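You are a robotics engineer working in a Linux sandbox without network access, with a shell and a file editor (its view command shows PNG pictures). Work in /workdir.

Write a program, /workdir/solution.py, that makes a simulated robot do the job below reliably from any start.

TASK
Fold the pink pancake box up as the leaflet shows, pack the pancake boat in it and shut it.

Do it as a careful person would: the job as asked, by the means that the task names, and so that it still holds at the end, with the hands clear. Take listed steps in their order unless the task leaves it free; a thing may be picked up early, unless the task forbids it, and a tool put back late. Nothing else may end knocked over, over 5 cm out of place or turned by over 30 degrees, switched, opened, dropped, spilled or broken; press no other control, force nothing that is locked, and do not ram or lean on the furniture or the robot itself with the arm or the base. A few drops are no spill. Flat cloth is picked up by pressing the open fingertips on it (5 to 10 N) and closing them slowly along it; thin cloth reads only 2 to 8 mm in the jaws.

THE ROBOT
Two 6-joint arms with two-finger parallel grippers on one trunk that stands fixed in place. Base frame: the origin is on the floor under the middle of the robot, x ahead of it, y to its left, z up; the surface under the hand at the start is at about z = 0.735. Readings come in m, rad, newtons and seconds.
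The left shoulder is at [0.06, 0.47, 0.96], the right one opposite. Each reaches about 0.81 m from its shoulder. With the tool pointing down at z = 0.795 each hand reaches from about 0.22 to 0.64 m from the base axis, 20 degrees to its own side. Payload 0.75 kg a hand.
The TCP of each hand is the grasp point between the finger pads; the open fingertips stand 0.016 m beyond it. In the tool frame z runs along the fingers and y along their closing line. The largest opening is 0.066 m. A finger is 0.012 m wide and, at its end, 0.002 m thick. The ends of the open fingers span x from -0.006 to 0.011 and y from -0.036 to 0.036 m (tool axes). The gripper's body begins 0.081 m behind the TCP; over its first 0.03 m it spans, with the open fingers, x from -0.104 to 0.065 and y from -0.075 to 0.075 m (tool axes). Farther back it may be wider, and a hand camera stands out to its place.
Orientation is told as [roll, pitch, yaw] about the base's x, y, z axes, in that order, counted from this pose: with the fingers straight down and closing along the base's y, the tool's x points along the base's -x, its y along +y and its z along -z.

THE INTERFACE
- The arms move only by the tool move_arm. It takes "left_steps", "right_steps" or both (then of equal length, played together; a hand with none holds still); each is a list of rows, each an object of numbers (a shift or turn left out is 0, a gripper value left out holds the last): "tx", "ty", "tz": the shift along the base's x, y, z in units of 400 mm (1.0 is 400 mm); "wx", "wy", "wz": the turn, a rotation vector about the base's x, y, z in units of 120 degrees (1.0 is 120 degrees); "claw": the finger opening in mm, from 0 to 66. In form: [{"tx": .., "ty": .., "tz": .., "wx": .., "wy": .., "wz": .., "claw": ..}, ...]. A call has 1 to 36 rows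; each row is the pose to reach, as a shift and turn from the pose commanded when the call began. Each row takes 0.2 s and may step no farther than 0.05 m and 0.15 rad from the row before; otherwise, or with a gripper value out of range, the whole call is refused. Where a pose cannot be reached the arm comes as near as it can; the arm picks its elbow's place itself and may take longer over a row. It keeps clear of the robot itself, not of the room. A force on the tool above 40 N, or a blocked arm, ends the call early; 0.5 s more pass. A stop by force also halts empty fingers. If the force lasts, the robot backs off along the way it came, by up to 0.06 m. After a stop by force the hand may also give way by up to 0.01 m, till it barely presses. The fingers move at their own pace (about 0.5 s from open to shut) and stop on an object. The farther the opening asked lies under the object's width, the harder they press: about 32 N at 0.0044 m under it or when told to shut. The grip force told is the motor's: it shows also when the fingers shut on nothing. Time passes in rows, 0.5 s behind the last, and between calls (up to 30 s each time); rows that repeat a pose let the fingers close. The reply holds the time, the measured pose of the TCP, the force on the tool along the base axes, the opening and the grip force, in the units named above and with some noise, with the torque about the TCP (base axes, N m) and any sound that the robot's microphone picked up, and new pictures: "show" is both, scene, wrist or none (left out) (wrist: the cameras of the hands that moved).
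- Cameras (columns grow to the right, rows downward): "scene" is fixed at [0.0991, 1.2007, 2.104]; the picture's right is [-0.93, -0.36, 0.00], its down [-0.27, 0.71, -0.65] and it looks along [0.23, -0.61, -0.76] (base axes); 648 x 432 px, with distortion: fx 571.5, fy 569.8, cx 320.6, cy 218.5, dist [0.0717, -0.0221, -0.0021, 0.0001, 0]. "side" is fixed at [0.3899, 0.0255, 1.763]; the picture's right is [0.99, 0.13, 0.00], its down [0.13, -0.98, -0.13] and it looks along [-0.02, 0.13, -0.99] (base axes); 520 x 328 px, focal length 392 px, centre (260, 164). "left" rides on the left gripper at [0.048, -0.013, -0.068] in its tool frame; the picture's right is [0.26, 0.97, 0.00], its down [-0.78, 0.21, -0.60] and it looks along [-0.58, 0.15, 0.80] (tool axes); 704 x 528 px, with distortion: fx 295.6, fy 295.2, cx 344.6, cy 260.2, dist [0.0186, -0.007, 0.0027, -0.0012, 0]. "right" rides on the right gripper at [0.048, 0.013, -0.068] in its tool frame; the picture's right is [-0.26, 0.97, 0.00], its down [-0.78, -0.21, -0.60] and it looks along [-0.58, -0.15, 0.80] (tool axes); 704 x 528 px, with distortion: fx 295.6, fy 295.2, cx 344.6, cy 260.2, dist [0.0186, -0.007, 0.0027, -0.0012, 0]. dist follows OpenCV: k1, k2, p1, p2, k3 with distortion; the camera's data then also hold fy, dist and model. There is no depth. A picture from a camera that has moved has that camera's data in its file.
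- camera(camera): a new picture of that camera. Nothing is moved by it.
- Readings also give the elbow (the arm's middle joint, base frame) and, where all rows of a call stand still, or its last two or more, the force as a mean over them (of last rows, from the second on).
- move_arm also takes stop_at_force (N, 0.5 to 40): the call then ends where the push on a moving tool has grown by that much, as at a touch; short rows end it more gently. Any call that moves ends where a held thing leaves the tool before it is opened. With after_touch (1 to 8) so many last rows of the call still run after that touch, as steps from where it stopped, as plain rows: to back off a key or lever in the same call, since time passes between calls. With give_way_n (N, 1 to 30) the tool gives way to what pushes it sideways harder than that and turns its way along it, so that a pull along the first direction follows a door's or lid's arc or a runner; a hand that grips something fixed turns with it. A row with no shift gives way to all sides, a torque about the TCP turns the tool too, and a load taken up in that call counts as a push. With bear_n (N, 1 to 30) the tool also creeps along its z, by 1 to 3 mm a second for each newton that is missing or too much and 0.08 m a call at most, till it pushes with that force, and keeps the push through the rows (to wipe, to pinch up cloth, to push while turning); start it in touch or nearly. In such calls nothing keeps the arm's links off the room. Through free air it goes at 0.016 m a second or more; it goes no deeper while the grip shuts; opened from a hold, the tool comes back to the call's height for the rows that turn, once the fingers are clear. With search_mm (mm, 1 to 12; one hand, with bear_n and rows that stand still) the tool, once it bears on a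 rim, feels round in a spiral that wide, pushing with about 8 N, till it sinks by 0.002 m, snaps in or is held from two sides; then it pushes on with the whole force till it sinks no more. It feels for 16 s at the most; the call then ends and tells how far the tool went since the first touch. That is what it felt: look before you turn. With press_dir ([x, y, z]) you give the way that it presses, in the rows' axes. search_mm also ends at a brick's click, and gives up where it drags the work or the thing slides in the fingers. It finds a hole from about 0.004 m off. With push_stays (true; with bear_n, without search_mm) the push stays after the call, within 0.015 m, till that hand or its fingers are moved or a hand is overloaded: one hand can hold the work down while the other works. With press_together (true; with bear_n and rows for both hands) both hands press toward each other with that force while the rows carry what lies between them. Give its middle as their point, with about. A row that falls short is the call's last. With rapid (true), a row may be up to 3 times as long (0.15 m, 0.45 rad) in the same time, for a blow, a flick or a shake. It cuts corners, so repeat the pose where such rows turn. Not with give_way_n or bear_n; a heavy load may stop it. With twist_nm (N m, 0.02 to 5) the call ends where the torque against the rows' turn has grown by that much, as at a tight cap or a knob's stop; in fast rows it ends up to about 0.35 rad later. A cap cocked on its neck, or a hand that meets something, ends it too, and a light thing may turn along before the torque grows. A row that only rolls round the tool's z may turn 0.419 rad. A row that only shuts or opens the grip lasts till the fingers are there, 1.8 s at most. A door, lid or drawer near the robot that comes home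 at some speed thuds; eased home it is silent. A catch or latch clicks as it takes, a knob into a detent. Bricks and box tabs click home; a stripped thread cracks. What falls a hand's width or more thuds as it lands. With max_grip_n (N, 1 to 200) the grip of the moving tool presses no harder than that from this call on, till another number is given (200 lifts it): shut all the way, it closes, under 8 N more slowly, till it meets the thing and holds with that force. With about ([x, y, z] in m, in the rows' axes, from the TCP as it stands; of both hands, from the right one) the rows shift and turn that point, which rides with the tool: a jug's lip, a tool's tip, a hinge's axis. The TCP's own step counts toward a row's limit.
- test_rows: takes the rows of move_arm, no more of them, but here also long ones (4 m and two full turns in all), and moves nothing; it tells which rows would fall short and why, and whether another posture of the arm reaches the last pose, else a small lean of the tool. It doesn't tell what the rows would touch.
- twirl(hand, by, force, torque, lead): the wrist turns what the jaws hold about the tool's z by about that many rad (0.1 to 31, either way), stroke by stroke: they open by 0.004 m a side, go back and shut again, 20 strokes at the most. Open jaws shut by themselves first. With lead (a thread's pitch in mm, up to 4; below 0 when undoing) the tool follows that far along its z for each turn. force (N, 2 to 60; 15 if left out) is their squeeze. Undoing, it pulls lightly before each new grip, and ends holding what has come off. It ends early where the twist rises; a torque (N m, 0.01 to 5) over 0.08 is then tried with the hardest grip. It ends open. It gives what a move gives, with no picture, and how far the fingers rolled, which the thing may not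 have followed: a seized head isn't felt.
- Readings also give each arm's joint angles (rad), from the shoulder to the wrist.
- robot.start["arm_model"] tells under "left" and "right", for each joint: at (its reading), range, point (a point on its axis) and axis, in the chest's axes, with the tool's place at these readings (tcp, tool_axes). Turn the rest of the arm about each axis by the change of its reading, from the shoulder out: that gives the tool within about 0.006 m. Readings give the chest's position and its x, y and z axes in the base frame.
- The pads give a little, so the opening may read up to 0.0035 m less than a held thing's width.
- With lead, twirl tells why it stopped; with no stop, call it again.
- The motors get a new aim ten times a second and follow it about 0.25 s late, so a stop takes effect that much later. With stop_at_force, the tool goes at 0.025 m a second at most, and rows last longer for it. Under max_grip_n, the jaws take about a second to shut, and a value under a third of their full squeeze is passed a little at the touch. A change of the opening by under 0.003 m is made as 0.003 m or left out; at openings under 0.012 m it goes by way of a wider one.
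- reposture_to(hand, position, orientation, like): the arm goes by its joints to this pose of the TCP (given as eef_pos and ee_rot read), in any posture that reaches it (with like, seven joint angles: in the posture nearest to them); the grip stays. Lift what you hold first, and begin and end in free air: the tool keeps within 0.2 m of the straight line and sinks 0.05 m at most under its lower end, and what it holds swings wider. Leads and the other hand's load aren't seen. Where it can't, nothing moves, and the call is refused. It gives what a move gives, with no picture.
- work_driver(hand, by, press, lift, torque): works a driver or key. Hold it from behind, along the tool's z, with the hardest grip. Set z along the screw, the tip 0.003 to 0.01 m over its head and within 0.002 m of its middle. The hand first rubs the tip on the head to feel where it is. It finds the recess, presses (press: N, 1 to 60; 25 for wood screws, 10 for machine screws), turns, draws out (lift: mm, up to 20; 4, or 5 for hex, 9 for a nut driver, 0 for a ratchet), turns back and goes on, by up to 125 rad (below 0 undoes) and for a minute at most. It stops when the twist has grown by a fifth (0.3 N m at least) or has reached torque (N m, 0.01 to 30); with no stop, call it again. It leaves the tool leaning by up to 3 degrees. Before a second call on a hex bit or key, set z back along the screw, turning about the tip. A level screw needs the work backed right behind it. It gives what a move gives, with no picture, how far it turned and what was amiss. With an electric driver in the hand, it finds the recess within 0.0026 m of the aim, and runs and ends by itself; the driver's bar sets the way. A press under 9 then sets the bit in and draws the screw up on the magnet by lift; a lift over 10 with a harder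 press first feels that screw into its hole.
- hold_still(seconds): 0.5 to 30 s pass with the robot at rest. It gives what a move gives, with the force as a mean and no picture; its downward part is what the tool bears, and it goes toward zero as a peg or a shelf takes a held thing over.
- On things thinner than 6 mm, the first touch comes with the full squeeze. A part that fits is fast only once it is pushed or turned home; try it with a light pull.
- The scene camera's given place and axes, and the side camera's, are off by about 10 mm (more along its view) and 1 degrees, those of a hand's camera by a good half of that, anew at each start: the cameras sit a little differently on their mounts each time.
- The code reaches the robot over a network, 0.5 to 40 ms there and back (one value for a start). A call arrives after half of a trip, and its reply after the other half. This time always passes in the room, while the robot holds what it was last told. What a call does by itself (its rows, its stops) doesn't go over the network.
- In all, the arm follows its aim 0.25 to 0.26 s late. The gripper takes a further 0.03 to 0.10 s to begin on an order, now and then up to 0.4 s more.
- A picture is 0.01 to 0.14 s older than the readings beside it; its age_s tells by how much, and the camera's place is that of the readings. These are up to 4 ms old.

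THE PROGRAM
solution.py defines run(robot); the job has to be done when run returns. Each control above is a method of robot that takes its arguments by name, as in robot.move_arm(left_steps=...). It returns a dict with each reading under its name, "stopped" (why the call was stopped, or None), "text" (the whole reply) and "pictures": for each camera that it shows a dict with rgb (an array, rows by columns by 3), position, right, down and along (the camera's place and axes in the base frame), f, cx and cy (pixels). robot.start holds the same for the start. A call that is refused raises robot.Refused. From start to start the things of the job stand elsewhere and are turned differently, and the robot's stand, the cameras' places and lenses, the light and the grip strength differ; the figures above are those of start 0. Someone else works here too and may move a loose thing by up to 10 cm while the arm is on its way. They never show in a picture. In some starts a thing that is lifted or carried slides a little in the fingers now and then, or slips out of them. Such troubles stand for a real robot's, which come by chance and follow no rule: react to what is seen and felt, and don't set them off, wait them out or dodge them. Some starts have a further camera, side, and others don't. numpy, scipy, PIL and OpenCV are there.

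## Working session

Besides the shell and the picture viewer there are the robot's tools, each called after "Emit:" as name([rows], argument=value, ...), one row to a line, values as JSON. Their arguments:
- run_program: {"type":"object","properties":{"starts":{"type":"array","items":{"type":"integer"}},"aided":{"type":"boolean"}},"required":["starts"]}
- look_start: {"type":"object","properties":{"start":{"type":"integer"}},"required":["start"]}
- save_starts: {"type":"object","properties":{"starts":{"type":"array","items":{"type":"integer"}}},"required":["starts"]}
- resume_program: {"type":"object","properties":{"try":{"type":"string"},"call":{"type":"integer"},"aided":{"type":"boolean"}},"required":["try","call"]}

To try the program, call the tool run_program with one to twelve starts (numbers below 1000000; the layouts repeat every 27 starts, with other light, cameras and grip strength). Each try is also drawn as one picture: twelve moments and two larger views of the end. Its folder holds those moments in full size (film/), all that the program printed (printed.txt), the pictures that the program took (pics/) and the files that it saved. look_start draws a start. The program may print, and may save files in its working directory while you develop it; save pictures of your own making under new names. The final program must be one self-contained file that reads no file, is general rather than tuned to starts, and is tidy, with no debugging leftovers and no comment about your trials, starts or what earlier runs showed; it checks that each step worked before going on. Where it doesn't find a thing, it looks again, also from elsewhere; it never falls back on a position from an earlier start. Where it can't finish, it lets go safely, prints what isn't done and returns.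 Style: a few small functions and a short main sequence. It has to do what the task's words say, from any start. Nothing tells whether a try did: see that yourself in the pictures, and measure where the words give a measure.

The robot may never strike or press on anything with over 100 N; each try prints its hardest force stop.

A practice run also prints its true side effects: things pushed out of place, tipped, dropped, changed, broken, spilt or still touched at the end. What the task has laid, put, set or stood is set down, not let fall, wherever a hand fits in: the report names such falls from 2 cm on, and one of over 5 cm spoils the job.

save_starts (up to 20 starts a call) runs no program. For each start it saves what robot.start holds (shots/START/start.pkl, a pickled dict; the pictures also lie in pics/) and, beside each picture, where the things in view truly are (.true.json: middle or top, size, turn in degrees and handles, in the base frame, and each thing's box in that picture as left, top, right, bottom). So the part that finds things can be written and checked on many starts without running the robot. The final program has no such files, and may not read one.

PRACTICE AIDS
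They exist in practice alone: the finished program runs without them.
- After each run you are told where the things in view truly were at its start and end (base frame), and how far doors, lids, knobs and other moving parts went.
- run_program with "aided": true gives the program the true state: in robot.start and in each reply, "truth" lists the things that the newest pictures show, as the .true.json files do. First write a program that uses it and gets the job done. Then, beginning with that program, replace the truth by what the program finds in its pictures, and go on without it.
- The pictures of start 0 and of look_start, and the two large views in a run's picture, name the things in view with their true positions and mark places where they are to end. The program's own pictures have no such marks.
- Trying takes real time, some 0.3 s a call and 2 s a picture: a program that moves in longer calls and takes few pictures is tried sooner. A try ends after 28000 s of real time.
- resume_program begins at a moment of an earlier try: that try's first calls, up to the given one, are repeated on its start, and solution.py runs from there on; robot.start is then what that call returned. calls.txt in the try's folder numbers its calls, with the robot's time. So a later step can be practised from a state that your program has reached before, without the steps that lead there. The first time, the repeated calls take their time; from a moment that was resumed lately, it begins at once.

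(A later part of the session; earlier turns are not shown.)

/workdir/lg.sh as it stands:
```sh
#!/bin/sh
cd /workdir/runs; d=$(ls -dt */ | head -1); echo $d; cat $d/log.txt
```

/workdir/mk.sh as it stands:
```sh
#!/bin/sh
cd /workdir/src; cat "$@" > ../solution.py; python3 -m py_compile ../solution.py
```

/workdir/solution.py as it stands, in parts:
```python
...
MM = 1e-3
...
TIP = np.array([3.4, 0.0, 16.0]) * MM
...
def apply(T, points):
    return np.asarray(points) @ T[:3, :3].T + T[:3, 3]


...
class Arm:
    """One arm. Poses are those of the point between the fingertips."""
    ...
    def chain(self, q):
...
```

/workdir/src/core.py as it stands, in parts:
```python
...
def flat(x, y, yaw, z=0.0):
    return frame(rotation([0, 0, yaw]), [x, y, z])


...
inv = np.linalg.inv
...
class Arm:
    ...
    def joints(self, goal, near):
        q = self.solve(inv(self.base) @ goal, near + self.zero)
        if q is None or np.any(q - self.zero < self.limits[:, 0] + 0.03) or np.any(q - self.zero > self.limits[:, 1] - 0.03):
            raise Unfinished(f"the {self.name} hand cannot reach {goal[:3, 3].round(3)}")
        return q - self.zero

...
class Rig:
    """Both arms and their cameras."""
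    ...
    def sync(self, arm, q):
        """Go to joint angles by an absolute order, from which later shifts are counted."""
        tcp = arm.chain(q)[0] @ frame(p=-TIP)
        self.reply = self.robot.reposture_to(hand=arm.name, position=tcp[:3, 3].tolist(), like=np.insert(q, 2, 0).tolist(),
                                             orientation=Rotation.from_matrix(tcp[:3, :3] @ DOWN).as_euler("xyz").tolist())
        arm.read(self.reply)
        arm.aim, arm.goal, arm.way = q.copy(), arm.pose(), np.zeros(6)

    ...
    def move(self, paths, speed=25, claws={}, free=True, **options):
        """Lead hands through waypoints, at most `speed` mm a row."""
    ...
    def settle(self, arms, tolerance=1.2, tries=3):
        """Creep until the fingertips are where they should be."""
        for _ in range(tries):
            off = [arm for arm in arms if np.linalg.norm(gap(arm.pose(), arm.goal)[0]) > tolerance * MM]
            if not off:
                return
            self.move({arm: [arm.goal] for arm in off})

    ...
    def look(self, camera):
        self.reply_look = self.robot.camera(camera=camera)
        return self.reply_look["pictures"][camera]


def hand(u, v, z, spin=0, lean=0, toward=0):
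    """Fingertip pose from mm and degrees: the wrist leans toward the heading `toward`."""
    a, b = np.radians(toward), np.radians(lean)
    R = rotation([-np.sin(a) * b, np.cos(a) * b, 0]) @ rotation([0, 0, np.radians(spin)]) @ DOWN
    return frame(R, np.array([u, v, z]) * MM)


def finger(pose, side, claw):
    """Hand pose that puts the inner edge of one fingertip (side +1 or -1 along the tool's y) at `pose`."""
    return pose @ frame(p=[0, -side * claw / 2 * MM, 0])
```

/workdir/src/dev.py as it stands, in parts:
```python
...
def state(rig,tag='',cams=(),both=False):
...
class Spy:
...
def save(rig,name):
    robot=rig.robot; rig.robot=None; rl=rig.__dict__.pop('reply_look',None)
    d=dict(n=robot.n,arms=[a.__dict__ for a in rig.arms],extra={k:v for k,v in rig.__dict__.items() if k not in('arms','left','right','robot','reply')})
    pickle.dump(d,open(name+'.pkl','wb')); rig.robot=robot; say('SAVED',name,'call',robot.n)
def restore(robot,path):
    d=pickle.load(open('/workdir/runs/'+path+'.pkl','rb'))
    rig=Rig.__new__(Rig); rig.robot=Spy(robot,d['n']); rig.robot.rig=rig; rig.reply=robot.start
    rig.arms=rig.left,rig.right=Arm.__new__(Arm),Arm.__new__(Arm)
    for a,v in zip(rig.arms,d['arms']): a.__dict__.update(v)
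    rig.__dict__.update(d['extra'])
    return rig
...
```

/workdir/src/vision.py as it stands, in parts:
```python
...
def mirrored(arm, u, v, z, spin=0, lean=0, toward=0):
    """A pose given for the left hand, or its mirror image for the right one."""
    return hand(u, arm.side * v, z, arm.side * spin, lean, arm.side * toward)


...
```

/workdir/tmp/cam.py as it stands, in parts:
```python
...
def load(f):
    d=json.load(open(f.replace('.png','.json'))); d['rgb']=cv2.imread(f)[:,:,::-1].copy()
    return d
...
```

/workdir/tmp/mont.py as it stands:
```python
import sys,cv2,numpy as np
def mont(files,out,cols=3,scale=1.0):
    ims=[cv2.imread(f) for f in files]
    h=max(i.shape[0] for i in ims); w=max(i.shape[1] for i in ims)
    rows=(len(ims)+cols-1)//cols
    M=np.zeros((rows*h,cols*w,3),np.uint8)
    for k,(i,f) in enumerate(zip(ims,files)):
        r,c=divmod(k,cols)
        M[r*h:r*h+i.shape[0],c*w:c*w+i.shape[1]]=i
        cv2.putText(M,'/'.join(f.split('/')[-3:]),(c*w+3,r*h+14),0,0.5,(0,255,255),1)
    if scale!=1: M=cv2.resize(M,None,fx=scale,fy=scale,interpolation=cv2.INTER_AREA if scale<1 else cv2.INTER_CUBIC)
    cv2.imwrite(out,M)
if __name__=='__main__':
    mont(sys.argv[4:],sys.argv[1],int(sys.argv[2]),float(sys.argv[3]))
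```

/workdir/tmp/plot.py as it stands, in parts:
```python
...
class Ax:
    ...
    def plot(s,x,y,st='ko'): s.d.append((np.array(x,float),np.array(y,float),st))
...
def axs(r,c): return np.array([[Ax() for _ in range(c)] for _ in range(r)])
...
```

```bash
cd /workdir; ./lg.sh | cut -c1-400 | head -70
```

```text
013_start10/
#32 above box [0 0 0] -0.0 t0  | r tip [  -0.6 -204.7   13.1] err [-0.6  0.2 -0.3] F [1 1 1]
#34 down box [ 0 -1  0] -0.0 t0  | l tip [ 0.7 18.2  3.6] err [ 0.7 -1.8  3.6] F [-4  6  9] | r tip [   0.4 -204.1    9.6] err [ 0.4 -0.2  0.6] F [-5 -5  8]
#36 push 0 box [ 1 -1  0] -0.0 t0  | l tip [ 1.  18.   3.5] err [ 1.  -2.   3.5] F [-3  5  6] | r tip [   1.5 -202.4    9.6] err [ 1.5 -2.   0.7] F [-6 -7 10]
#38 push 3 box [ 1 -1  0] -0.0 t0  | l tip [ 1.1 17.9  3.6] err [ 1.1 -2.1  3.6] F [-4  8 12] | r tip [   2.3 -200.7    9.5] err [ 2.3 -3.3  0.6] F [-6 -8  7]
#40 push 6 box [1 1 0] 0.6 t0  | l tip [ 1.2 17.7  3.5] err [ 1.2 -2.3  3.5] F [-2  5  6] | r tip [   3.6 -198.9    9.8] err [ 3.6 -4.6  0.9] F [-4 -9  8]
#43 arc 2 box [2 3 0] 0.6 t0 RoW=0 | l tip [ 1.4 17.7  3.5] err [ 1.4 -2.3  3.5] F [-3  6  8] | r tip [   4.2 -197.    11.2] err [ 4.2 -2.7 -1.8] F [ 2 -3 -5]
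#45 arc 5 box [2 4 0] 0.6 t0 RWt=0 RoW=0 | l tip [ 1.5 17.6  3.4] err [ 1.5 -2.4  3.4] F [-1  5  5] | r tip [  -0.6 -192.7   19.5] err [-0.6  1.3  0.6] F [ 3  3 -6]
#47 arc 10 box [2 4 0] 0.6 t0 RWt=0 RoW=0 | l tip [ 1.5 17.5  3.4] err [ 1.5 -2.5  3.4] F [-2  4  6] | r tip [   0.  -192.3   28.8] err [ 0.   0.3 -0. ] F [-1  0 -5]
#49 arc 20 box [2 4 0] 0.6 t0 RWt=0 RoW=0 | l tip [ 1.6 17.3  3.4] err [ 1.6 -2.7  3.4] F [-2  5  6] | r tip [   1.2 -187.2   48.5] err [1.2 0.3 0.5] F [ 0 -1 -5]
#51 arc 30 box [2 4 0] 0.6 t0 RWt=0 RoW=0 | l tip [ 1.7 17.2  3.4] err [ 1.7 -2.8  3.4] F [-2  4  6] | r tip [  -0.7 -177.7   66.3] err [-0.7  1.4  0.2] F [-1  0 -4]
#54 off box [2 4 0] 0.6 t0 RWt=0 RoW=0 | l tip [ 1.8 16.9  3.4] err [ 1.8 -3.1  3.4] F [-1  4  7] | r tip [   0.5 -222.9   68.4] err [ 0.5 -1.1 -0.1] F [ 4  4 -4]
#57 wait box [2 3 0] 0.6 t0 RWt=0 RoW=0 | l tip [ 1.8 16.9  3.4] err [ 1.8 -3.1  3.4] F [-1  4  7] | r tip [   0.5 -222.9   68.4] err [ 0.5 -1.1 -0.1] F [ 4  4 -4]
SAVED s call 57
```

```bash
cd /workdir; python3 tmp/mont.py tmp/a.png 2 1.0 $(ls runs/013_start10/pics/*_right.png | tail -3 | head -2)
```

```text
(no output)
```

View /workdir/tmp/a.png

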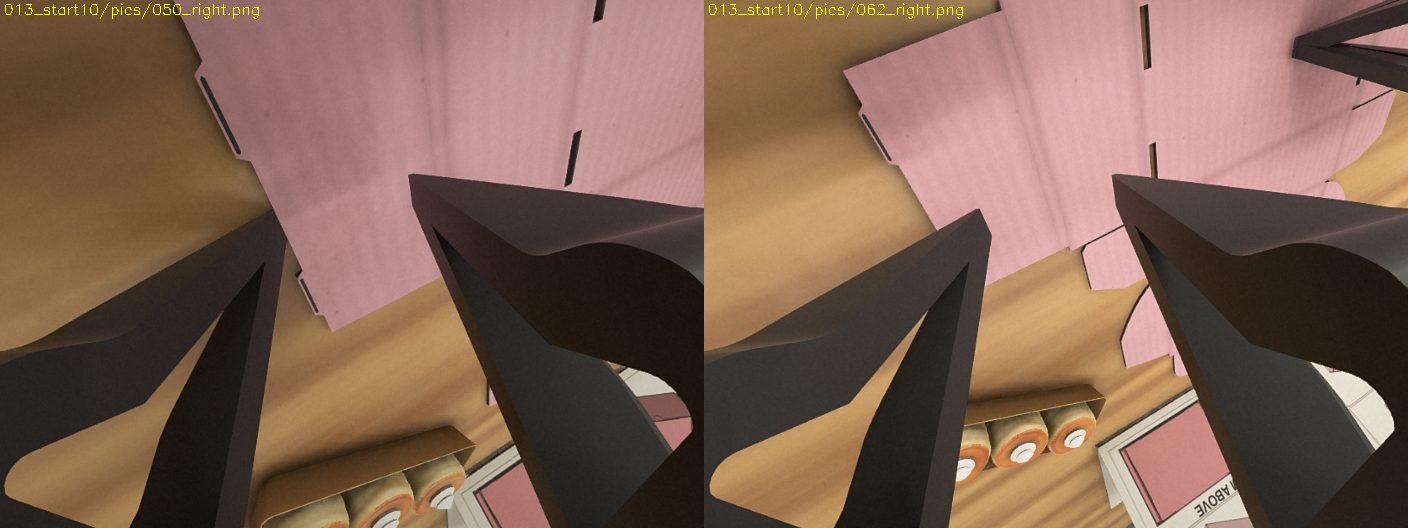

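```bash
cd /workdir; cat > src/exp.py <<'EOF'
def run(robot):
    rig=restore(robot,'011_start10/cal'); L,R=rig.arms
    def rf(v,z,lean=20): return finger(hand(0,v,z,0,lean,-90),-1,40)
    lh=lambda z: hand(0,30,z,-90,10,90)
    rig.move({L:[lh(30)],R:[rf(-224,25)]},claws={R:40,L:60})
    rig.move({L:[lh(8)],R:[rf(-222,5)]},speed=8); rig.settle(rig.arms); state(rig,'above',['side'])
    rig.move({L:[lh(-1.5)],R:[rf(-220,1.0)]},speed=3,free=False); state(rig,'down',['side'])
    for d,z in ((3,1),(6,1.5),(8,3),(10,6),(11,10),(12,15),(14,25),(20,40),(28,55)):
        rig.move({R:[rf(-218.5+d,z)]},speed=2,free=False); state(rig,'push %d %d'%(d,z),['side'],both=True)
    rig.look('right')
    rig.move({R:[rf(-240,60)]},speed=10); state(rig,'off',['side'],both=True)
    rig.robot.hold_still(seconds=5); state(rig,'wait',['side','right'],both=True)
    save(rig,'s')
EOF
./mk.sh core.py vision.py dev.py exp.py
```

```text
(no output)
```

Emit:
resume_program(try="011_start10", call=28, aided=true)

```text
start 10: the program ran to its end; ended at 71 s after 31 calls; force stops 0; side effects: pancake box is still touched; picture: runs/014_start10/film.png
truly, at the start (base frame, m): pink pancake box middle [0.305, 0.002, 0.736], turned -92.0 degrees; pancake boat middle [0.484, -0.24, 0.753], turned 55.0 degrees; pink pancake box inside top [0.309, 0.001, 0.738], turned -92.0 degrees; pink pancake box left outer wall middle [0.309, 0.129, 0.736], turned to -0.0 degrees (shut 90.0, open 0.0); pink pancake box left back ear middle [0.395, 0.12, 0.736], turned to 0.0 degrees (shut 90.0, open 0.0); pink pancake box left wall top middle [0.31, 0.161, 0.736], turned to 0.0 degrees (shut 90.0, open 0.0); pink pancake box left inner wall middle [0.311, 0.193, 0.736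], turned to 0.0 degrees (shut 90.0, open 0.0); pink pancake box right inner wall middle [0.3, -0.19, 0.736], turned to 0.0 degrees (shut 90.0, open 0.0); pink pancake box back wall middle [0.393, -0.001, 0.736], turned to -0.0 degrees (shut 90.0, open 0.0); pink pancake box left front ear middle [0.222, 0.125, 0.736], turned to -0.0 degrees (shut 90.0, open 0.0); pink pancake box right wall top middle [0.301, -0.158, 0.736], turned to 0.0 degrees (shut 90.0, open 0.0); pink pancake box left lid wing middle [0.484, 0.105, 0.736], turned to 0.0 degrees (shut 90.0, open 0.0); pink pancake box right outer wall middle [0.302, -0.126, 0.736], turned to -0.0 degrees (shut 90.0, open 0.0); pink pancake box front wall middle [0.218, 0.004, 0.736], turned to 0.0 degrees (shut 90.0, open 0.0); pink pancake box right back ear middle [0.389, -0.122, 0.736], turned to 0.0 degrees (shut 90.0, open 0.0); pink pancake box lid middle [0.48, -0.003, 0.736], turned to -0.0 degrees (shut 90.0, open 0.0)
truly, at the end (base frame, m): pink pancake box middle [0.307, 0.003, 0.736], turned -91.0 degrees; pancake boat middle [0.484, -0.24, 0.753], turned 55.0 degrees; pink pancake box inside top [0.311, 0.003, 0.738], turned -91.0 degrees; pink pancake box right inner wall middle [0.303, -0.188, 0.741], turned to -1.5 degrees (shut 90.0, open 0.0); pink pancake box back wall middle [0.395, 0.001, 0.736], turned to -0.0 degrees (shut 90.0, open 0.0); pink pancake box front wall middle [0.219, 0.005, 0.737], turned to 0.0 degrees (shut 90.0, open 0.0); pink pancake box left outer wall middle [0.309, 0.131, 0.737], turned to 0.1 degrees (shut 90.0, open 0.0); pink pancake box right wall top middle [0.303, -0.156, 0.737], turned to 8.2 degrees (shut 90.0, open 0.0); pink pancake box left back ear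 middle [0.396, 0.122, 0.737], turned to 0.0 degrees (shut 90.0, open 0.0); pink pancake box right outer wall middle [0.304, -0.124, 0.736], turned to -0.0 degrees (shut 90.0, open 0.0); pink pancake box left front ear middle [0.222, 0.126, 0.737], turned to 0.0 degrees (shut 90.0, open 0.0); pink pancake box left wall top middle [0.31, 0.163, 0.737], turned to -0.0 degrees (shut 90.0, open 0.0); pink pancake box right front ear middle [0.217, -0.116, 0.737], turned to 0.0 degrees (shut 90.0, open 0.0); pink pancake box right back ear middle [0.391, -0.12, 0.737], turned to 0.0 degrees (shut 90.0, open 0.0); pink pancake box left inner wall middle [0.311, 0.195, 0.737], turned to -0.0 degrees (shut 90.0, open 0.0); pink pancake box lid middle [0.481, 0.0, 0.736], turned to -0.0 degrees (shut 90.0, open 0.0)
truly, parts that move: pink pancake box left outer wall turns from 90 (shut) to 0 (open) degrees: -0 at the start, -0 to 0.1 on the way, 0.1 at the end; pink pancake box left back ear turns from 90 (shut) to 0 (open) degrees: 0 at the start, 0 to 0 on the way, 0 at the end; pink pancake box left wall top turns from 90 (shut) to 0 (open) degrees: 0 at the start, 0 to 0 on the way, -0 at the end; pink pancake box left inner wall turns from 90 (shut) to 0 (open) degrees: 0 at the start, 0 to 0 on the way, -0 at the end; pink pancake box right inner wall turns from 90 (shut) to 0 (open) degrees: 0 at the start, -1.5 to 14.8 on the way, -1.5 at the end; pink pancake box back wall turns from 90 (shut) to 0 (open) degrees: -0 at the start, -0 to -0 on the way, -0 at the end; pink pancake box left front ear turns from 90 (shut) to 0 (open) degrees: -0 at the start, -0 to -0 on the way, 0 at the end; pink pancake box right wall top turns from 90 (shut) to 0 (open) degrees: 0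 at the start, 0 to 29.9 on the way, 8.2 at the end
```

```bash
cd /workdir; ./lg.sh | cut -c1-400 | head -70
```

```text
014_start10/
#33 above box [0 0 0] -0.0 t0  | r tip [   0.5 -203.7   11.5] err [ 0.5 -0.5 -0.4] F [1 1 3]
#35 down box [ 0 -1  0] -0.0 t0  | l tip [ 1.4 28.3  4.1] err [ 1.4 -1.7  5.6] F [-2  3 13] | r tip [  -1.1 -201.     8.4] err [-1.1  0.2  0.5] F [-2 -2  4]
#37 push 3 1 box [ 1 -1  0] -0.0 t0  | l tip [ 1.5 28.4  4.1] err [ 1.5 -1.6  5.6] F [-2  3 14] | r tip [   0.8 -199.5    7.8] err [ 0.8 -2.8 -0. ] F [-6 -8  6]
#39 push 6 1 box [ 1 -1  0] -0.0 t0  | l tip [ 1.6 28.4  4. ] err [ 1.6 -1.6  5.5] F [-2  4 15] | r tip [   1.1 -199.3    7.8] err [ 1.1 -5.6 -0.5] F [ -8 -13  13]
#41 push 8 3 box [1 0 0] 0.6 t0  | l tip [ 2.2 28.7  4.1] err [ 2.2 -1.3  5.6] F [ 0  2 15] | r tip [   2.8 -198.4    8.7] err [ 2.8 -6.7 -1.1] F [-2 -8 -2]
#43 push 10 6 box [1 1 0] 0.6 t0 RoW=0 | l tip [ 2.4 28.8  4.1] err [ 2.4 -1.2  5.6] F [ 0  2 11] | r tip [   2.9 -197.5    9.9] err [ 2.9 -7.8 -2.9] F [ 3 -7 -5]
#45 push 11 10 box [1 1 0] 0.6 t0 RWt=1 RiW=1 RoW=1 | l tip [ 2.6 28.9  4.1] err [ 2.6 -1.1  5.6] F [ 0  3 15] | r tip [   3.1 -196.8   14.3] err [ 3.1 -8.1 -2.5] F [ 0 -8 -4]
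#47 push 12 15 box [2 1 0] 0.6 t0 RWt=3 RiW=3 RoW=2 | l tip [ 2.6 28.9  4.1] err [ 2.6 -1.1  5.6] F [-3  7 12] | r tip [   3.1 -196.3   19.1] err [ 3.1 -8.6 -2.8] F [ 0 -8 -4]
#49 push 14 25 box [2 1 0] 0.6 t0 RWt=8 RiW=7 RoW=2 | l tip [ 2.6 28.9  4.1] err [ 2.6 -1.1  5.6] F [-4  6 12] | r tip [   3.2 -194.4   28.9] err [ 3.2 -8.7 -2.9] F [-1 -8 -4]
#51 push 20 40 box [2 1 0] 0.6 t0 RWt=18 RiW=14 RoW=3 | l tip [ 2.6 28.8  4.1] err [ 2.6 -1.2  5.6] F [-3  8 13] | r tip [   3.2 -186.2   46.2] err [ 3.2 -6.5 -0.7] F [ 0 -6 -3]
#53 push 28 55 box [2 1 0] 0.6 t0 RWt=29 RiW=14 RoW=5 | l tip [ 2.7 28.8  4.1] err [ 2.7 -1.2  5.6] F [-3  6 13] | r tip [   2.7 -175.5   61.3] err [ 2.7 -3.8 -0.5] F [ 0 -4 -4]
#56 off box [2 1 0] 0.6 t0 RWt=8 RiW=-1 | l tip [ 2.7 28.7  4.1] err [ 2.7 -1.3  5.6] F [-3  6 13] | r tip [  -1.6 -221.2   67. ] err [-1.6  0.   0.2] F [ 4  3 -3]
#59 wait box [2 1 0] 0.6 t0 RWt=8 RiW=-1 | l tip [ 2.7 28.7  4.1] err [ 2.7 -1.3  5.6] F [-3  6 13] | r tip [  -1.6 -221.2   67. ] err [-1.6  0.   0.2] F [ 4  3 -3]
SAVED s call 59
```

```bash
cd /workdir
cat > tmp/l6.py <<'EOF'
import pickle,numpy as np,sys,glob
sys.path.insert(0,'/workdir'); sys.path.insert(0,'/workdir/tmp')
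from solution import *
import plot
log=[]
for r in sys.argv[1:]:
    f=open(glob.glob('runs/%s*/wrench.pkl'%r)[0],'rb')
    while True:
        try: log.append(pickle.load(f))
        except EOFError: break
st=pickle.load(open('shots/10/start.pkl','rb'))
arms={n:Arm(n,st) for n in('left','right')}; ax=plot.axs(1,6)
E=[];TAU=[];N=[]
for n,aim,q,way,F,M in log:
    T,J=arms[n].chain(q); M=np.array(M)+np.cross(-T[:3,:3]@TIP,F)
    E.append(aim-q); TAU.append(-J.T@np.r_[F,M]); N.append(n=='left')
E=np.array(E);TAU=np.array(TAU);N=np.array(N)
for j in range(6):
    c=np.polyfit(E[:,j],TAU[:,j],1); print(j,c.round(2),'zero at',(-c[1]/c[0]/MM).round(1),(np.polyval(c,E[:,j])-TAU[:,j]).std().round(2))
    ax[0,j].plot(E[N,j]/MM,TAU[N,j],'ro'); ax[0,j].plot(E[~N,j]/MM,TAU[~N,j],'bo')
plot.save(ax,'tmp/a.png')
EOF
python3 tmp/l6.py 013 014
```

```text
0 [64.11  0.08] zero at -1.2 0.33
1 [184.11   2.87] zero at -15.6 1.21
2 [229.51   1.58] zero at -6.9 0.87
3 [21.15  0.05] zero at -2.4 0.24
4 [145.46  -0.44] zero at 3.0 0.44
5 [3.86 0.02] zero at -6.2 0.05
```

View /workdir/tmp/a.png

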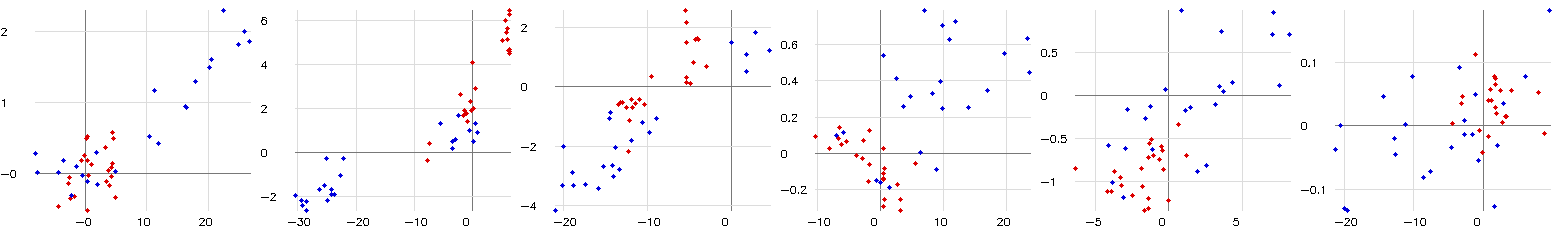

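```bash
cd /workdir; cat > src/exp.py <<'EOF'
def run(robot):
    rig=restore(robot,'011_start10/cal'); L,R=rig.arms
    CL=50
    def rf(v,z,lean=20): return finger(hand(188,v,z,0,lean,-90),-1,CL)
    def arc(r,a,lean=20): return rf(-86.9-r*np.cos(np.radians(a)),1+r*np.sin(np.radians(a)),lean)
    lh=lambda z: hand(160,45,z,-90,20,110)
    rig.move({L:[lh(30)],R:[rf(-141,25)]},claws={R:CL,L:60})
    rig.move({L:[lh(12)],R:[rf(-139,5)]},speed=8); rig.settle(rig.arms); state(rig,'above',['side'])
    rig.move({L:[lh(-1)],R:[rf(-137,1.0)]},speed=3,free=False); state(rig,'down',['side'])
    rig.move({R:[arc(45,0),arc(42,2),arc(40,8),arc(40,20)]},speed=2,free=False); state(rig,'20',['side'],both=True)
    rig.move({R:[arc(40,a) for a in(30,40,50)]},speed=3,free=False); state(rig,'50',['side'],both=True)
    rig.look('right')
    rig.move({R:[arc(56,50),arc(58,30),arc(56,10)]},speed=6,free=False); state(rig,'off',['side'],both=True)
    rig.look('right')
    for a in (70,90,110,130):
        rig.move({R:([arc(40,15),arc(38,40)] if a==70 else [])+[arc(38,a,20 if a<100 else 30)]},speed=5,claws={R:66} if 0 else {},free=False); state(rig,'push %d'%a,['side'],both=True)
        if a==70: rig.look('right')
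        rig.move({R:[arc(38,a-35)]},speed=5,free=False); state(rig,'   back',['side'])
    rig.look('right')
    save(rig,'s')
EOF
./mk.sh core.py vision.py dev.py exp.py
```

```text
(no output)
```

Emit:
resume_program(try="011_start10", call=28, aided=true)

```text
start 10: the program ran to its end; ended at 76 s after 34 calls; force stops 0; side effects: pancake box lid is still touched; picture: runs/015_start10/film.png
truly, at the start (base frame, m): pink pancake box middle [0.305, 0.002, 0.736], turned -92.0 degrees; pancake boat middle [0.484, -0.24, 0.753], turned 55.0 degrees; pink pancake box inside top [0.309, 0.001, 0.738], turned -92.0 degrees; pink pancake box left outer wall middle [0.309, 0.129, 0.736], turned to -0.0 degrees (shut 90.0, open 0.0); pink pancake box left back ear middle [0.395, 0.12, 0.736], turned to 0.0 degrees (shut 90.0, open 0.0); pink pancake box left wall top middle [0.31, 0.161, 0.736], turned to 0.0 degrees (shut 90.0, open 0.0); pink pancake box left inner wall middle [0.311, 0.193, 0.736], turned to 0.0 degrees (shut 90.0, open 0.0); pink pancake box right inner wall middle [0.3, -0.19, 0.736], turned to 0.0 degrees (shut 90.0, open 0.0); pink pancake box back wall middle [0.393, -0.001, 0.736], turned to -0.0 degrees (shut 90.0, open 0.0); pink pancake box left front ear middle [0.222, 0.125, 0.736], turned to -0.0 degrees (shut 90.0, open 0.0); pink pancake box right wall top middle [0.301, -0.158, 0.736], turned to 0.0 degrees (shut 90.0, open 0.0); pink pancake box left lid wing middle [0.484, 0.105, 0.736], turned to 0.0 degrees (shut 90.0, open 0.0); pink pancake box right outer wall middle [0.302, -0.126, 0.736], turned to -0.0 degrees (shut 90.0, open 0.0); pink pancake box front wall middle [0.218, 0.004,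 0.736], turned to 0.0 degrees (shut 90.0, open 0.0); pink pancake box right back ear middle [0.389, -0.122, 0.736], turned to 0.0 degrees (shut 90.0, open 0.0); pink pancake box lid middle [0.48, -0.003, 0.736], turned to -0.0 degrees (shut 90.0, open 0.0)
truly, at the end (base frame, m): pink pancake box middle [0.31, -0.005, 0.737], turned -91.0 degrees; pancake boat middle [0.484, -0.24, 0.753], turned 55.0 degrees; pink pancake box inside top [0.314, -0.005, 0.738], turned -91.0 degrees; pink pancake box lid middle [0.485, -0.007, 0.736], turned to 0.0 degrees (shut 90.0, open 0.0); pink pancake box left lid wing middle [0.487, 0.102, 0.737], turned to 0.1 degrees (shut 90.0, open 0.0); pink pancake box right lid wing middle [0.485, -0.115, 0.737], turned to 0.3 degrees (shut 90.0, open 0.0); pink pancake box back wall middle [0.399, -0.006, 0.736], turned to -0.0 degrees (shut 90.0, open 0.0); pink pancake box left back ear middle [0.398, 0.115, 0.737], turned to 0.0 degrees (shut 90.0, open 0.0); pink pancake box tuck flap middle [0.568, -0.007, 0.737], turned to 0.0 degrees (shut 90.0, open 0.0); pink pancake box right back ear middle [0.396, -0.127, 0.737], turned to 0.0 degrees (shut 90.0, open 0.0); pink pancake box left outer wall middle [0.312, 0.123, 0.737], turned to 0.0 degrees (shut 90.0, open 0.0); pink pancake box left wall top middle [0.312, 0.155, 0.737], turned to -0.0 degrees (shut 90.0, open 0.0); pink pancake box right outer wall middle [0.309, -0.132, 0.737], turned to -0.0 degrees (shut 90.0, open 0.0); pink pancake box left inner wall middle [0.312, 0.187, 0.737], turned to -0.0 degrees (shut 90.0, open 0.0); pink pancake box right wall top middle [0.309, -0.165, 0.737], turned to -0.0 degrees (shut 90.0, open 0.0); pink pancake box right inner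 wall middle [0.309, -0.197, 0.737], turned to -0.0 degrees (shut 90.0, open 0.0)
truly, parts that move: pink pancake box left outer wall turns from 90 (shut) to 0 (open) degrees: -0 at the start, -0 to -0 on the way, 0 at the end; pink pancake box left back ear turns from 90 (shut) to 0 (open) degrees: 0 at the start, 0 to 0 on the way, 0 at the end; pink pancake box left wall top turns from 90 (shut) to 0 (open) degrees: 0 at the start, 0 to 0 on the way, -0 at the end; pink pancake box left inner wall turns from 90 (shut) to 0 (open) degrees: 0 at the start, 0 to 0 on the way, -0 at the end; pink pancake box right inner wall turns from 90 (shut) to 0 (open) degrees: 0 at the start, 0 to 0 on the way, -0 at the end; pink pancake box back wall turns from 90 (shut) to 0 (open) degrees: -0 at the start, -0 to -0 on the way, -0 at the end; pink pancake box left front ear turns from 90 (shut) to 0 (open) degrees: -0 at the start, -0 to -0 on the way, -0 at the end; pink pancake box right wall top turns from 90 (shut) to 0 (open) degrees: 0 at the start, 0 to 0 on the way, -0 at the end
```

```bash
cd /workdir; ./lg.sh | cut -c1-400 | head -70
```

```text
015_start10/
#34 above box [0 0 0] -0.0 t0  | l tip [159.3  45.6  10.9] err [-0.7  0.6 -1.1] F [-1  1 -3]
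#36 down box [ 2 -2  1] -0.0 t0  | l tip [162.7  42.3   8.4] err [ 2.7 -2.7  9.4] F [-8 10 13] | r tip [ 187.7 -113.9    9.5] err [-0.3 -0.4 -0. ] F [-6 -5  3]
#38 20 box [ 4 -5  1] 1.1 t0 Rlidwing=6 | l tip [164.4  42.2   8.7] err [ 4.4 -2.8  9.7] F [-7  8 12] | r tip [ 193.2 -112.6   15.1] err [  5.2 -11.6  -8.2] F [ 2 -2 -5]
#40 50 box [ 5 -6  1] 1.1 t0  | l tip [164.7  41.7   8.7] err [ 4.7 -3.3  9.7] F [-6  7 12] | r tip [187.8 -88.4  36.3] err [-0.2  0.7 -3.9] F [-1  0 -4]
#43 off box [ 5 -6  1] 1.1 t0  | l tip [164.6  41.2   8.7] err [ 4.6 -3.8  9.7] F [-4  6 11] | r tip [ 189.5 -120.2   19.2] err [ 1.5 -1.6 -0.1] F [2 2 3]
#46 push 70 box [ 5 -6  1] 1.1 t0  | l tip [164.8  41.    8.7] err [ 4.8 -4.   9.7] F [-3  6 11] | r tip [186.8 -74.8  45.2] err [-1.2  1.6 -0.1] F [-8 -6  1]
#49    back box [ 5 -6  1] 1.1 t0  | r tip [186.8 -96.1  25.5] err [-1.2 -1.5 -5.8] F [10  6 -4]
#51 push 90 box [ 5 -6  1] 1.1 t0  | l tip [164.9  40.7   8.7] err [ 4.9 -4.3  9.7] F [-4  4 11] | r tip [186.5 -61.7  48.1] err [-1.5  1.8  0.5] F [-8 -7  2]
#53    back box [ 5 -7  1] 1.1 t0  | r tip [186.6 -87.5  33.9] err [-1.4 -2.3 -6.8] F [10  7 -4]
#55 push 110 box [ 5 -7  1] 1.1 t0  | l tip [165.1  40.7   8.8] err [ 5.1 -4.3  9.8] F [-3  5 11] | r tip [188.4 -54.7  47.2] err [ 0.4 -2.4 -2. ] F [1 0 2]
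#57    back box [ 5 -7  1] 1.1 t0  | r tip [187.3 -72.9  46.7] err [-0.7  0.4  0.5] F [-8 -6  1]
#59 push 130 box [ 5 -7  1] 1.1 t0  | l tip [165.2  40.5   8.8] err [ 5.2 -4.5  9.8] F [-3  4 10] | r tip [187.3 -42.3  41.1] err [-0.7 -1.5 -1.5] F [0 0 2]
#61    back box [ 5 -7  1] 1.1 t0  | r tip [187.9 -58.8  49.2] err [-0.1  1.3  1.8] F [-3 -3 -1]
SAVED s call 62
```

```bash
cd /workdir; cat > src/exp.py <<'EOF'
def run(robot):
    rig=Rig(Spy(robot)); rig.robot.rig=rig; rig.W=flat(0,0,0,0.735)
    for a in rig.arms: a.base=inv(rig.W); rig.sync(a,a.q)
    rig.move({a:[mirrored(a,330,300,260)] for a in rig.arms})
    log=[]; rng=np.random.default_rng(1); n=0
    while n<24:
        u,v,z,o=rng.uniform(280,520),rng.uniform(90,260),rng.uniform(110,200),(rng.uniform(-100,10),rng.uniform(0,30),rng.uniform(70,170))
        ds=[np.zeros(3)]+[rng.uniform(-22,22,3) for k in range(4)]
        try: [a.joints(mirrored(a,u+d[0],v+d[1],z+d[2],*o),a.q) for a in rig.arms for d in ds]
        except Unfinished: continue
        if u>450 and z>130: continue
        n+=1
        for d in ds:
            b={a:a.q for a in rig.arms}
            try: rig.move({a:[mirrored(a,u+d[0],v+d[1],z+d[2],*o)] for a in rig.arms},free=False,speed=25 if not d.any() else 10)
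            except Unfinished: continue
            for a in rig.arms: log.append((a.name,a.aim.copy(),a.q.copy(),a.way.copy(),b[a]))
    pickle.dump(log,open('lag.pkl','wb'))
EOF
./mk.sh core.py vision.py dev.py exp.py
```

```text
(no output)
```

Emit:
run_program(starts=[10,8,22], aided=true)

```text
start 10: the program ran to its end; ended at 216 s after 123 calls; force stops 0; side effects: none; picture: runs/016_start10/film.png
truly, at the start (base frame, m): pink pancake box middle [0.305, 0.002, 0.736], turned -92.0 degrees; pancake boat middle [0.484, -0.24, 0.753], turned 55.0 degrees; pink pancake box inside top [0.309, 0.001, 0.738], turned -92.0 degrees; pink pancake box left outer wall middle [0.309, 0.129, 0.736], turned to -0.0 degrees (shut 90.0, open 0.0); pink pancake box left back ear middle [0.395, 0.12, 0.736], turned to 0.0 degrees (shut 90.0, open 0.0); pink pancake box left wall top middle [0.31, 0.161, 0.736], turned to 0.0 degrees (shut 90.0, open 0.0); pink pancake box left inner wall middle [0.311, 0.193, 0.736], turned to 0.0 degrees (shut 90.0, open 0.0); pink pancake box right inner wall middle [0.3, -0.19, 0.736], turned to 0.0 degrees (shut 90.0, open 0.0); pink pancake box back wall middle [0.393, -0.001, 0.736], turned to -0.0 degrees (shut 90.0, open 0.0); pink pancake box left front ear middle [0.222, 0.125, 0.736], turned to -0.0 degrees (shut 90.0, open 0.0); pink pancake box right wall top middle [0.301, -0.158, 0.736], turned to 0.0 degrees (shut 90.0, open 0.0); pink pancake box left lid wing middle [0.484, 0.105, 0.736], turned to 0.0 degrees (shut 90.0, open 0.0); pink pancake box right outer wall middle [0.302, -0.126, 0.736], turned to -0.0 degrees (shut 90.0, open 0.0); pink pancake box front wall middle [0.218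, 0.004, 0.736], turned to 0.0 degrees (shut 90.0, open 0.0); pink pancake box right back ear middle [0.389, -0.122, 0.736], turned to 0.0 degrees (shut 90.0, open 0.0); pink pancake box lid middle [0.48, -0.003, 0.736], turned to -0.0 degrees (shut 90.0, open 0.0)
truly, at the end (base frame, m): pink pancake box middle [0.305, 0.002, 0.736], turned -92.0 degrees; pancake boat middle [0.484, -0.24, 0.753], turned 55.0 degrees; pink pancake box inside top [0.309, 0.001, 0.738], turned -92.0 degrees; pink pancake box left outer wall middle [0.309, 0.129, 0.736], turned to -0.0 degrees (shut 90.0, open 0.0); pink pancake box right outer wall middle [0.302, -0.126, 0.736], turned to -0.0 degrees (shut 90.0, open 0.0); pink pancake box left wall top middle [0.31, 0.161, 0.736], turned to 0.0 degrees (shut 90.0, open 0.0); pink pancake box right wall top middle [0.301, -0.158, 0.736], turned to 0.0 degrees (shut 90.0, open 0.0); pink pancake box right back ear middle [0.389, -0.122, 0.736], turned to 0.0 degrees (shut 90.0, open 0.0); pink pancake box left inner wall middle [0.311, 0.193, 0.736], turned to 0.0 degrees (shut 90.0, open 0.0); pink pancake box left back ear middle [0.395, 0.12, 0.736], turned to 0.0 degrees (shut 90.0, open 0.0); pink pancake box right inner wall middle [0.3, -0.19, 0.736], turned to 0.0 degrees (shut 90.0, open 0.0); pink pancake box left front ear middle [0.222, 0.125, 0.736], turned to -0.0 degrees (shut 90.0, open 0.0); pink pancake box right front ear middle [0.215, -0.117, 0.736], turned to -0.0 degrees (shut 90.0, open 0.0); pink pancake box back wall middle [0.393, -0.001, 0.736], turned to -0.0 degrees (shut 90.0, open 0.0); pink pancake box front wall middle [0.218, 0.004, 0.736], turned to 0.0 degrees (shut 90.0, open 0.0); pink pancake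 box right lid wing middle [0.478, -0.112, 0.736], turned to 0.0 degrees (shut 90.0, open 0.0)
truly, parts that move: pink pancake box left outer wall turns from 90 (shut) to 0 (open) degrees: -0 at the start, -0 to -0 on the way, -0 at the end; pink pancake box left back ear turns from 90 (shut) to 0 (open) degrees: 0 at the start, 0 to 0 on the way, 0 at the end; pink pancake box left wall top turns from 90 (shut) to 0 (open) degrees: 0 at the start, 0 to 0 on the way, 0 at the end; pink pancake box left inner wall turns from 90 (shut) to 0 (open) degrees: 0 at the start, 0 to 0 on the way, 0 at the end; pink pancake box right inner wall turns from 90 (shut) to 0 (open) degrees: 0 at the start, 0 to 0 on the way, 0 at the end; pink pancake box back wall turns from 90 (shut) to 0 (open) degrees: -0 at the start, -0 to -0 on the way, -0 at the end; pink pancake box left front ear turns from 90 (shut) to 0 (open) degrees: -0 at the start, -0 to -0 on the way, -0 at the end; pink pancake box right wall top turns from 90 (shut) to 0 (open) degrees: 0 at the start, 0 to 0 on the way, 0 at the end

start 8: the program ran to its end; ended at 217 s after 123 calls; force stops 0; side effects: none; picture: runs/016_start8/film.png
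truly, at the start (base frame, m): pink pancake box middle [0.347, -0.001, 0.736], turned -94.0 degrees; pancake boat middle [0.487, -0.269, 0.753], turned -60.0 degrees; pink pancake box inside top [0.351, -0.001, 0.738], turned -94.0 degrees; pink pancake box right inner wall middle [0.332, -0.192, 0.736], turned to 0.0 degrees (shut 90.0, open 0.0); pink pancake box right wall top middle [0.335, -0.16, 0.736], turned to 0.0 degrees (shut 90.0, open 0.0); pink pancake box right outer wall middle [0.337, -0.128, 0.736], turned to -0.0 degrees (shut 90.0, open 0.0); pink pancake box right back ear middle [0.424, -0.128, 0.736], turned to 0.0 degrees (shut 90.0, open 0.0); pink pancake box left outer wall middle [0.356, 0.127, 0.736], turned to -0.0 degrees (shut 90.0, open 0.0); pink pancake box right front ear middle [0.251, -0.115, 0.736], turned to -0.0 degrees (shut 90.0, open 0.0); pink pancake box left wall top middle [0.358, 0.159, 0.736], turned to 0.0 degrees (shut 90.0, open 0.0); pink pancake box left front ear middle [0.269, 0.127, 0.736], turned to -0.0 degrees (shut 90.0, open 0.0); pink pancake box right lid wing middle [0.514, -0.122, 0.736], turned to 0.0 degrees (shut 90.0, open 0.0); pink pancake box left inner wall middle [0.361, 0.191, 0.736], turned to 0.0 degrees (shut 90.0, open 0.0); pink pancake box left back ear middle [0.442, 0.114, 0.736], turned to 0.0 degrees (shut 90.0, open 0.0); pink pancake box front wall middle [0.259, 0.006, 0.736], turned to 0.0 degrees (shut 90.0, open 0.0); pink pancake box back wall middle [0.434, -0.007, 0.736], turned to -0.0 degrees (shut 90.0, open 0.0)
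truly, at the end (base frame, m): pink pancake box middle [0.347, -0.001, 0.736], turned -94.0 degrees; pancake boat middle [0.487, -0.269, 0.753], turned -60.0 degrees; pink pancake box inside top [0.351, -0.001, 0.738], turned -94.0 degrees; pink pancake box right outer wall middle [0.337, -0.128, 0.736], turned to -0.0 degrees (shut 90.0, open 0.0); pink pancake box right wall top middle [0.335, -0.16, 0.736], turned to 0.0 degrees (shut 90.0, open 0.0); pink pancake box left outer wall middle [0.356, 0.127, 0.736], turned to -0.0 degrees (shut 90.0, open 0.0); pink pancake box left front ear middle [0.269, 0.127, 0.736], turned to -0.0 degrees (shut 90.0, open 0.0); pink pancake box left wall top middle [0.358, 0.159, 0.736], turned to 0.0 degrees (shut 90.0, open 0.0); pink pancake box right front ear middle [0.251, -0.115, 0.736], turned to -0.0 degrees (shut 90.0, open 0.0); pink pancake box right inner wall middle [0.332, -0.192, 0.736], turned to 0.0 degrees (shut 90.0, open 0.0); pink pancake box left inner wall middle [0.361, 0.191, 0.736], turned to 0.0 degrees (shut 90.0, open 0.0); pink pancake box right back ear middle [0.424, -0.128, 0.736], turned to 0.0 degrees (shut 90.0, open 0.0); pink pancake box left back ear middle [0.442, 0.114, 0.736], turned to 0.0 degrees (shut 90.0, open 0.0); pink pancake box front wall middle [0.259, 0.006, 0.736], turned to 0.0 degrees (shut 90.0, open 0.0); pink pancake box back wall middle [0.434, -0.007, 0.736], turned to -0.0 degrees (shut 90.0, open 0.0); pink pancake box right lid wing middle [0.514, -0.122, 0.736], turned to 0.0 degrees (shut 90.0, open 0.0)
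truly, parts that move: pink pancake box right inner wall turns from 90 (shut) to 0 (open) degrees: 0 at the start, 0 to 0 on the way, 0 at the end; pink pancake box right wall top turns from 90 (shut) to 0 (open) degrees: 0 at the start, 0 to 0 on the way, 0 at the end; pink pancake box right outer wall turns from 90 (shut) to 0 (open) degrees: -0 at the start, -0 to -0 on the way, -0 at the end; pink pancake box right back ear turns from 90 (shut) to 0 (open) degrees: 0 at the start, 0 to 0 on the way, 0 at the end; pink pancake box left outer wall turns from 90 (shut) to 0 (open) degrees: -0 at the start, -0 to -0 on the way, -0 at the end; pink pancake box right front ear turns from 90 (shut) to 0 (open) degrees: -0 at the start, -0 to -0 on the way, -0 at the end; pink pancake box left wall top turns from 90 (shut) to 0 (open) degrees: 0 at the start, 0 to 0 on the way, 0 at the end; pink pancake box left front ear turns from 90 (shut) to 0 (open) degrees: -0 at the start, -0 to -0 on the way, -0 at the end

start 22: the program ran to its end; ended at 218 s after 123 calls; force stops 0; side effects: none; picture: runs/016_start22/film.png
truly, at the start (base frame, m): pink pancake box middle [0.307, 0.089, 0.736], turned -94.0 degrees; pancake boat middle [0.501, -0.169, 0.753], turned -156.0 degrees; pink pancake box inside top [0.311, 0.088, 0.738], turned -94.0 degrees; pink pancake box left back ear middle [0.402, 0.203, 0.736], turned to 0.0 degrees (shut 90.0, open 0.0); pink pancake box left outer wall middle [0.316, 0.216, 0.736], turned to -0.0 degrees (shut 90.0, open 0.0); pink pancake box back wall middle [0.395, 0.083, 0.736], turned to -0.0 degrees (shut 90.0, open 0.0); pink pancake box right inner wall middle [0.294, -0.103, 0.736], turned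 to 0.0 degrees (shut 90.0, open 0.0); pink pancake box left wall top middle [0.318, 0.248, 0.736], turned to 0.0 degrees (shut 90.0, open 0.0); pink pancake box right wall top middle [0.296, -0.071, 0.736], turned to 0.0 degrees (shut 90.0, open 0.0); pink pancake box left lid wing middle [0.49, 0.185, 0.736], turned to 0.0 degrees (shut 90.0, open 0.0); pink pancake box right outer wall middle [0.298, -0.039, 0.736], turned to -0.0 degrees (shut 90.0, open 0.0); pink pancake box left inner wall middle [0.32, 0.28, 0.736], turned to 0.0 degrees (shut 90.0, open 0.0); pink pancake box right back ear middle [0.385, -0.038, 0.736], turned to 0.0 degrees (shut 90.0, open 0.0); pink pancake box lid middle [0.481, 0.077, 0.736], turned to -0.0 degrees (shut 90.0, open 0.0); pink pancake box left front ear middle [0.229, 0.215, 0.736], turned to -0.0 degrees (shut 90.0, open 0.0); pink pancake box right front ear middle [0.212, -0.026, 0.736], turned to -0.0 degrees (shut 90.0, open 0.0)
truly, at the end (base frame, m): pink pancake box middle [0.307, 0.089, 0.736], turned -94.0 degrees; pancake boat middle [0.501, -0.169, 0.753], turned -156.0 degrees; pink pancake box inside top [0.311, 0.088, 0.738], turned -94.0 degrees; pink pancake box right inner wall middle [0.294, -0.103, 0.736], turned to 0.0 degrees (shut 90.0, open 0.0); pink pancake box right wall top middle [0.296, -0.071, 0.736], turned to 0.0 degrees (shut 90.0, open 0.0); pink pancake box back wall middle [0.395, 0.083, 0.736], turned to -0.0 degrees (shut 90.0, open 0.0); pink pancake box right outer wall middle [0.298, -0.039, 0.736], turned to -0.0 degrees (shut 90.0, open 0.0); pink pancake box left outer wall middle [0.316, 0.216, 0.736], turned to -0.0 degrees (shut 90.0, open 0.0); pink pancake box right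 back ear middle [0.385, -0.038, 0.736], turned to 0.0 degrees (shut 90.0, open 0.0); pink pancake box front wall middle [0.22, 0.095, 0.736], turned to 0.0 degrees (shut 90.0, open 0.0); pink pancake box left back ear middle [0.402, 0.203, 0.736], turned to 0.0 degrees (shut 90.0, open 0.0); pink pancake box left wall top middle [0.318, 0.248, 0.736], turned to 0.0 degrees (shut 90.0, open 0.0); pink pancake box left front ear middle [0.229, 0.215, 0.736], turned to -0.0 degrees (shut 90.0, open 0.0); pink pancake box right front ear middle [0.212, -0.026, 0.736], turned to -0.0 degrees (shut 90.0, open 0.0); pink pancake box left inner wall middle [0.32, 0.28, 0.736], turned to 0.0 degrees (shut 90.0, open 0.0); pink pancake box lid middle [0.481, 0.077, 0.736], turned to -0.0 degrees (shut 90.0, open 0.0)
truly, parts that move: pink pancake box left back ear turns from 90 (shut) to 0 (open) degrees: 0 at the start, 0 to 0 on the way, 0 at the end; pink pancake box left outer wall turns from 90 (shut) to 0 (open) degrees: -0 at the start, -0 to -0 on the way, -0 at the end; pink pancake box back wall turns from 90 (shut) to 0 (open) degrees: -0 at the start, -0 to -0 on the way, -0 at the end; pink pancake box right inner wall turns from 90 (shut) to 0 (open) degrees: 0 at the start, 0 to 0 on the way, 0 at the end; pink pancake box left wall top turns from 90 (shut) to 0 (open) degrees: 0 at the start, 0 to 0 on the way, 0 at the end; pink pancake box right wall top turns from 90 (shut) to 0 (open) degrees: 0 at the start, 0 to 0 on the way, 0 at the end; pink pancake box left lid wing turns from 90 (shut) to 0 (open) degrees: 0 at the start, 0 to 0 on the way, 0 at the end; pink pancake box right outer wall turns from 90 (shut) to 0 (open) degrees: -0 at the start,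 -0 to -0 on the way, -0 at the end
```

```bash
cd /workdir; cat runs/016*/log.txt; cat > tmp/l5.py <<'EOF'
import pickle,numpy as np,sys,glob
sys.path.insert(0,'/workdir'); sys.path.insert(0,'/workdir/tmp')
from solution import *
import plot
ax=plot.axs(3,6)
st=pickle.load(open('shots/10/start.pkl','rb'))
for ir,f in enumerate(sorted(glob.glob('runs/016*/lag.pkl'))):
  log=pickle.load(open(f,'rb'))
  for ia,name in enumerate(('left','right')):
    arm=Arm(name,st)
    D=[l for l in log if l[0]==name]
    aim,q,way,b=(np.array([d[k] for d in D]) for k in(1,2,3,4))
    e=(aim-q)/MM; dq=q-b
    G=[];H=[]
    for qq in q:
        T,J=arm.chain(qq); c=apply(T,[0,0,-0.16]); 
        G.append(J[2]+np.cross(J[3:].T,c-T[:3,3])[:,2])
    G=np.array(G); G[:,0]=G[:,1]
    out=[]
    for j in range(6):
        A=np.c_[np.ones(len(q)),way[:,j],G[:,j],G[:,j]*way[:,j]]
        ok=(dq[:,j]*way[:,j]>0.012)
        c=np.linalg.lstsq(A[ok],e[ok,j],rcond=None)[0]
        if j in(1,2): out.append('%d %s %.1f'%(j,c.round(1),(e[ok,j]-A[ok]@c).std()))
        else:
            c=np.linalg.lstsq(A[ok,:2],e[ok,j],rcond=None)[0]; out.append('%d %s %.1f'%(j,c.round(1),(e[ok,j]-A[ok,:2]@c).std()))
        for s,col in((1,'rm'),(-1,'bc')):
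            m=ok&(way[:,j]==s)
            ax[ir,j].plot(G[m,j],e[m,j],col[ia]+'o')
    print(f[9:16],name[0],' | '.join(out))
plot.save(ax,'tmp/a.png')
EOF
python3 tmp/l5.py
```

```text
start10 l 0 [2.  2.9] 9.1 | 1 [  3.   -1.   43.3 -32.4] 2.3 | 2 [  8.    4.5  66.9 -12.3] 4.1 | 3 [1.2 1.4] 3.5 | 4 [-0.1  4. ] 3.9 | 5 [-0.9  1.7] 4.3
start10 r 0 [1.9 3.2] 8.8 | 1 [  0.6  -4.1  41.  -39.7] 1.9 | 2 [  1.6   0.8  37.2 -28.3] 3.7 | 3 [1.4 3. ] 4.3 | 4 [-1.2  3.2] 3.7 | 5 [-0.7  3. ] 4.2
start22 l 0 [2.2 2.8] 11.7 | 1 [  0.6  -1.1  39.7 -32. ] 2.2 | 2 [ 1.6 10.5 42.2  5.9] 4.8 | 3 [1.7 1.8] 3.6 | 4 [-0.1  2.5] 4.1 | 5 [-0.3  2.2] 4.6
start22 r 0 [2.5 3.3] 11.5 | 1 [  0.   -2.2  40.7 -35.7] 2.2 | 2 [  5.6  -1.9  45.1 -37.3] 4.3 | 3 [0.6 1.6] 3.5 | 4 [-2.3  2.8] 3.9 | 5 [0.3 3.4] 3.7
start8/ l 0 [1.8 3.5] 9.1 | 1 [  1.7  -0.5  46.4 -33.1] 2.0 | 2 [-5.5 14.   8.2 25.2] 3.4 | 3 [-0.1  1.4] 3.4 | 4 [-0.8  2.2] 4.2 | 5 [1.2 2.3] 3.9
start8/ r 0 [1.2 3.2] 9.2 | 1 [  4.3  -3.   47.9 -38.5] 1.8 | 2 [ -5.7   0.3  14.6 -26.1] 3.7 | 3 [1.2 1.9] 3.4 | 4 [0.1 2.3] 3.6 | 5 [-0.7  3.2] 4.0cat: 'runs/016*/log.txt': No such file or directory
```

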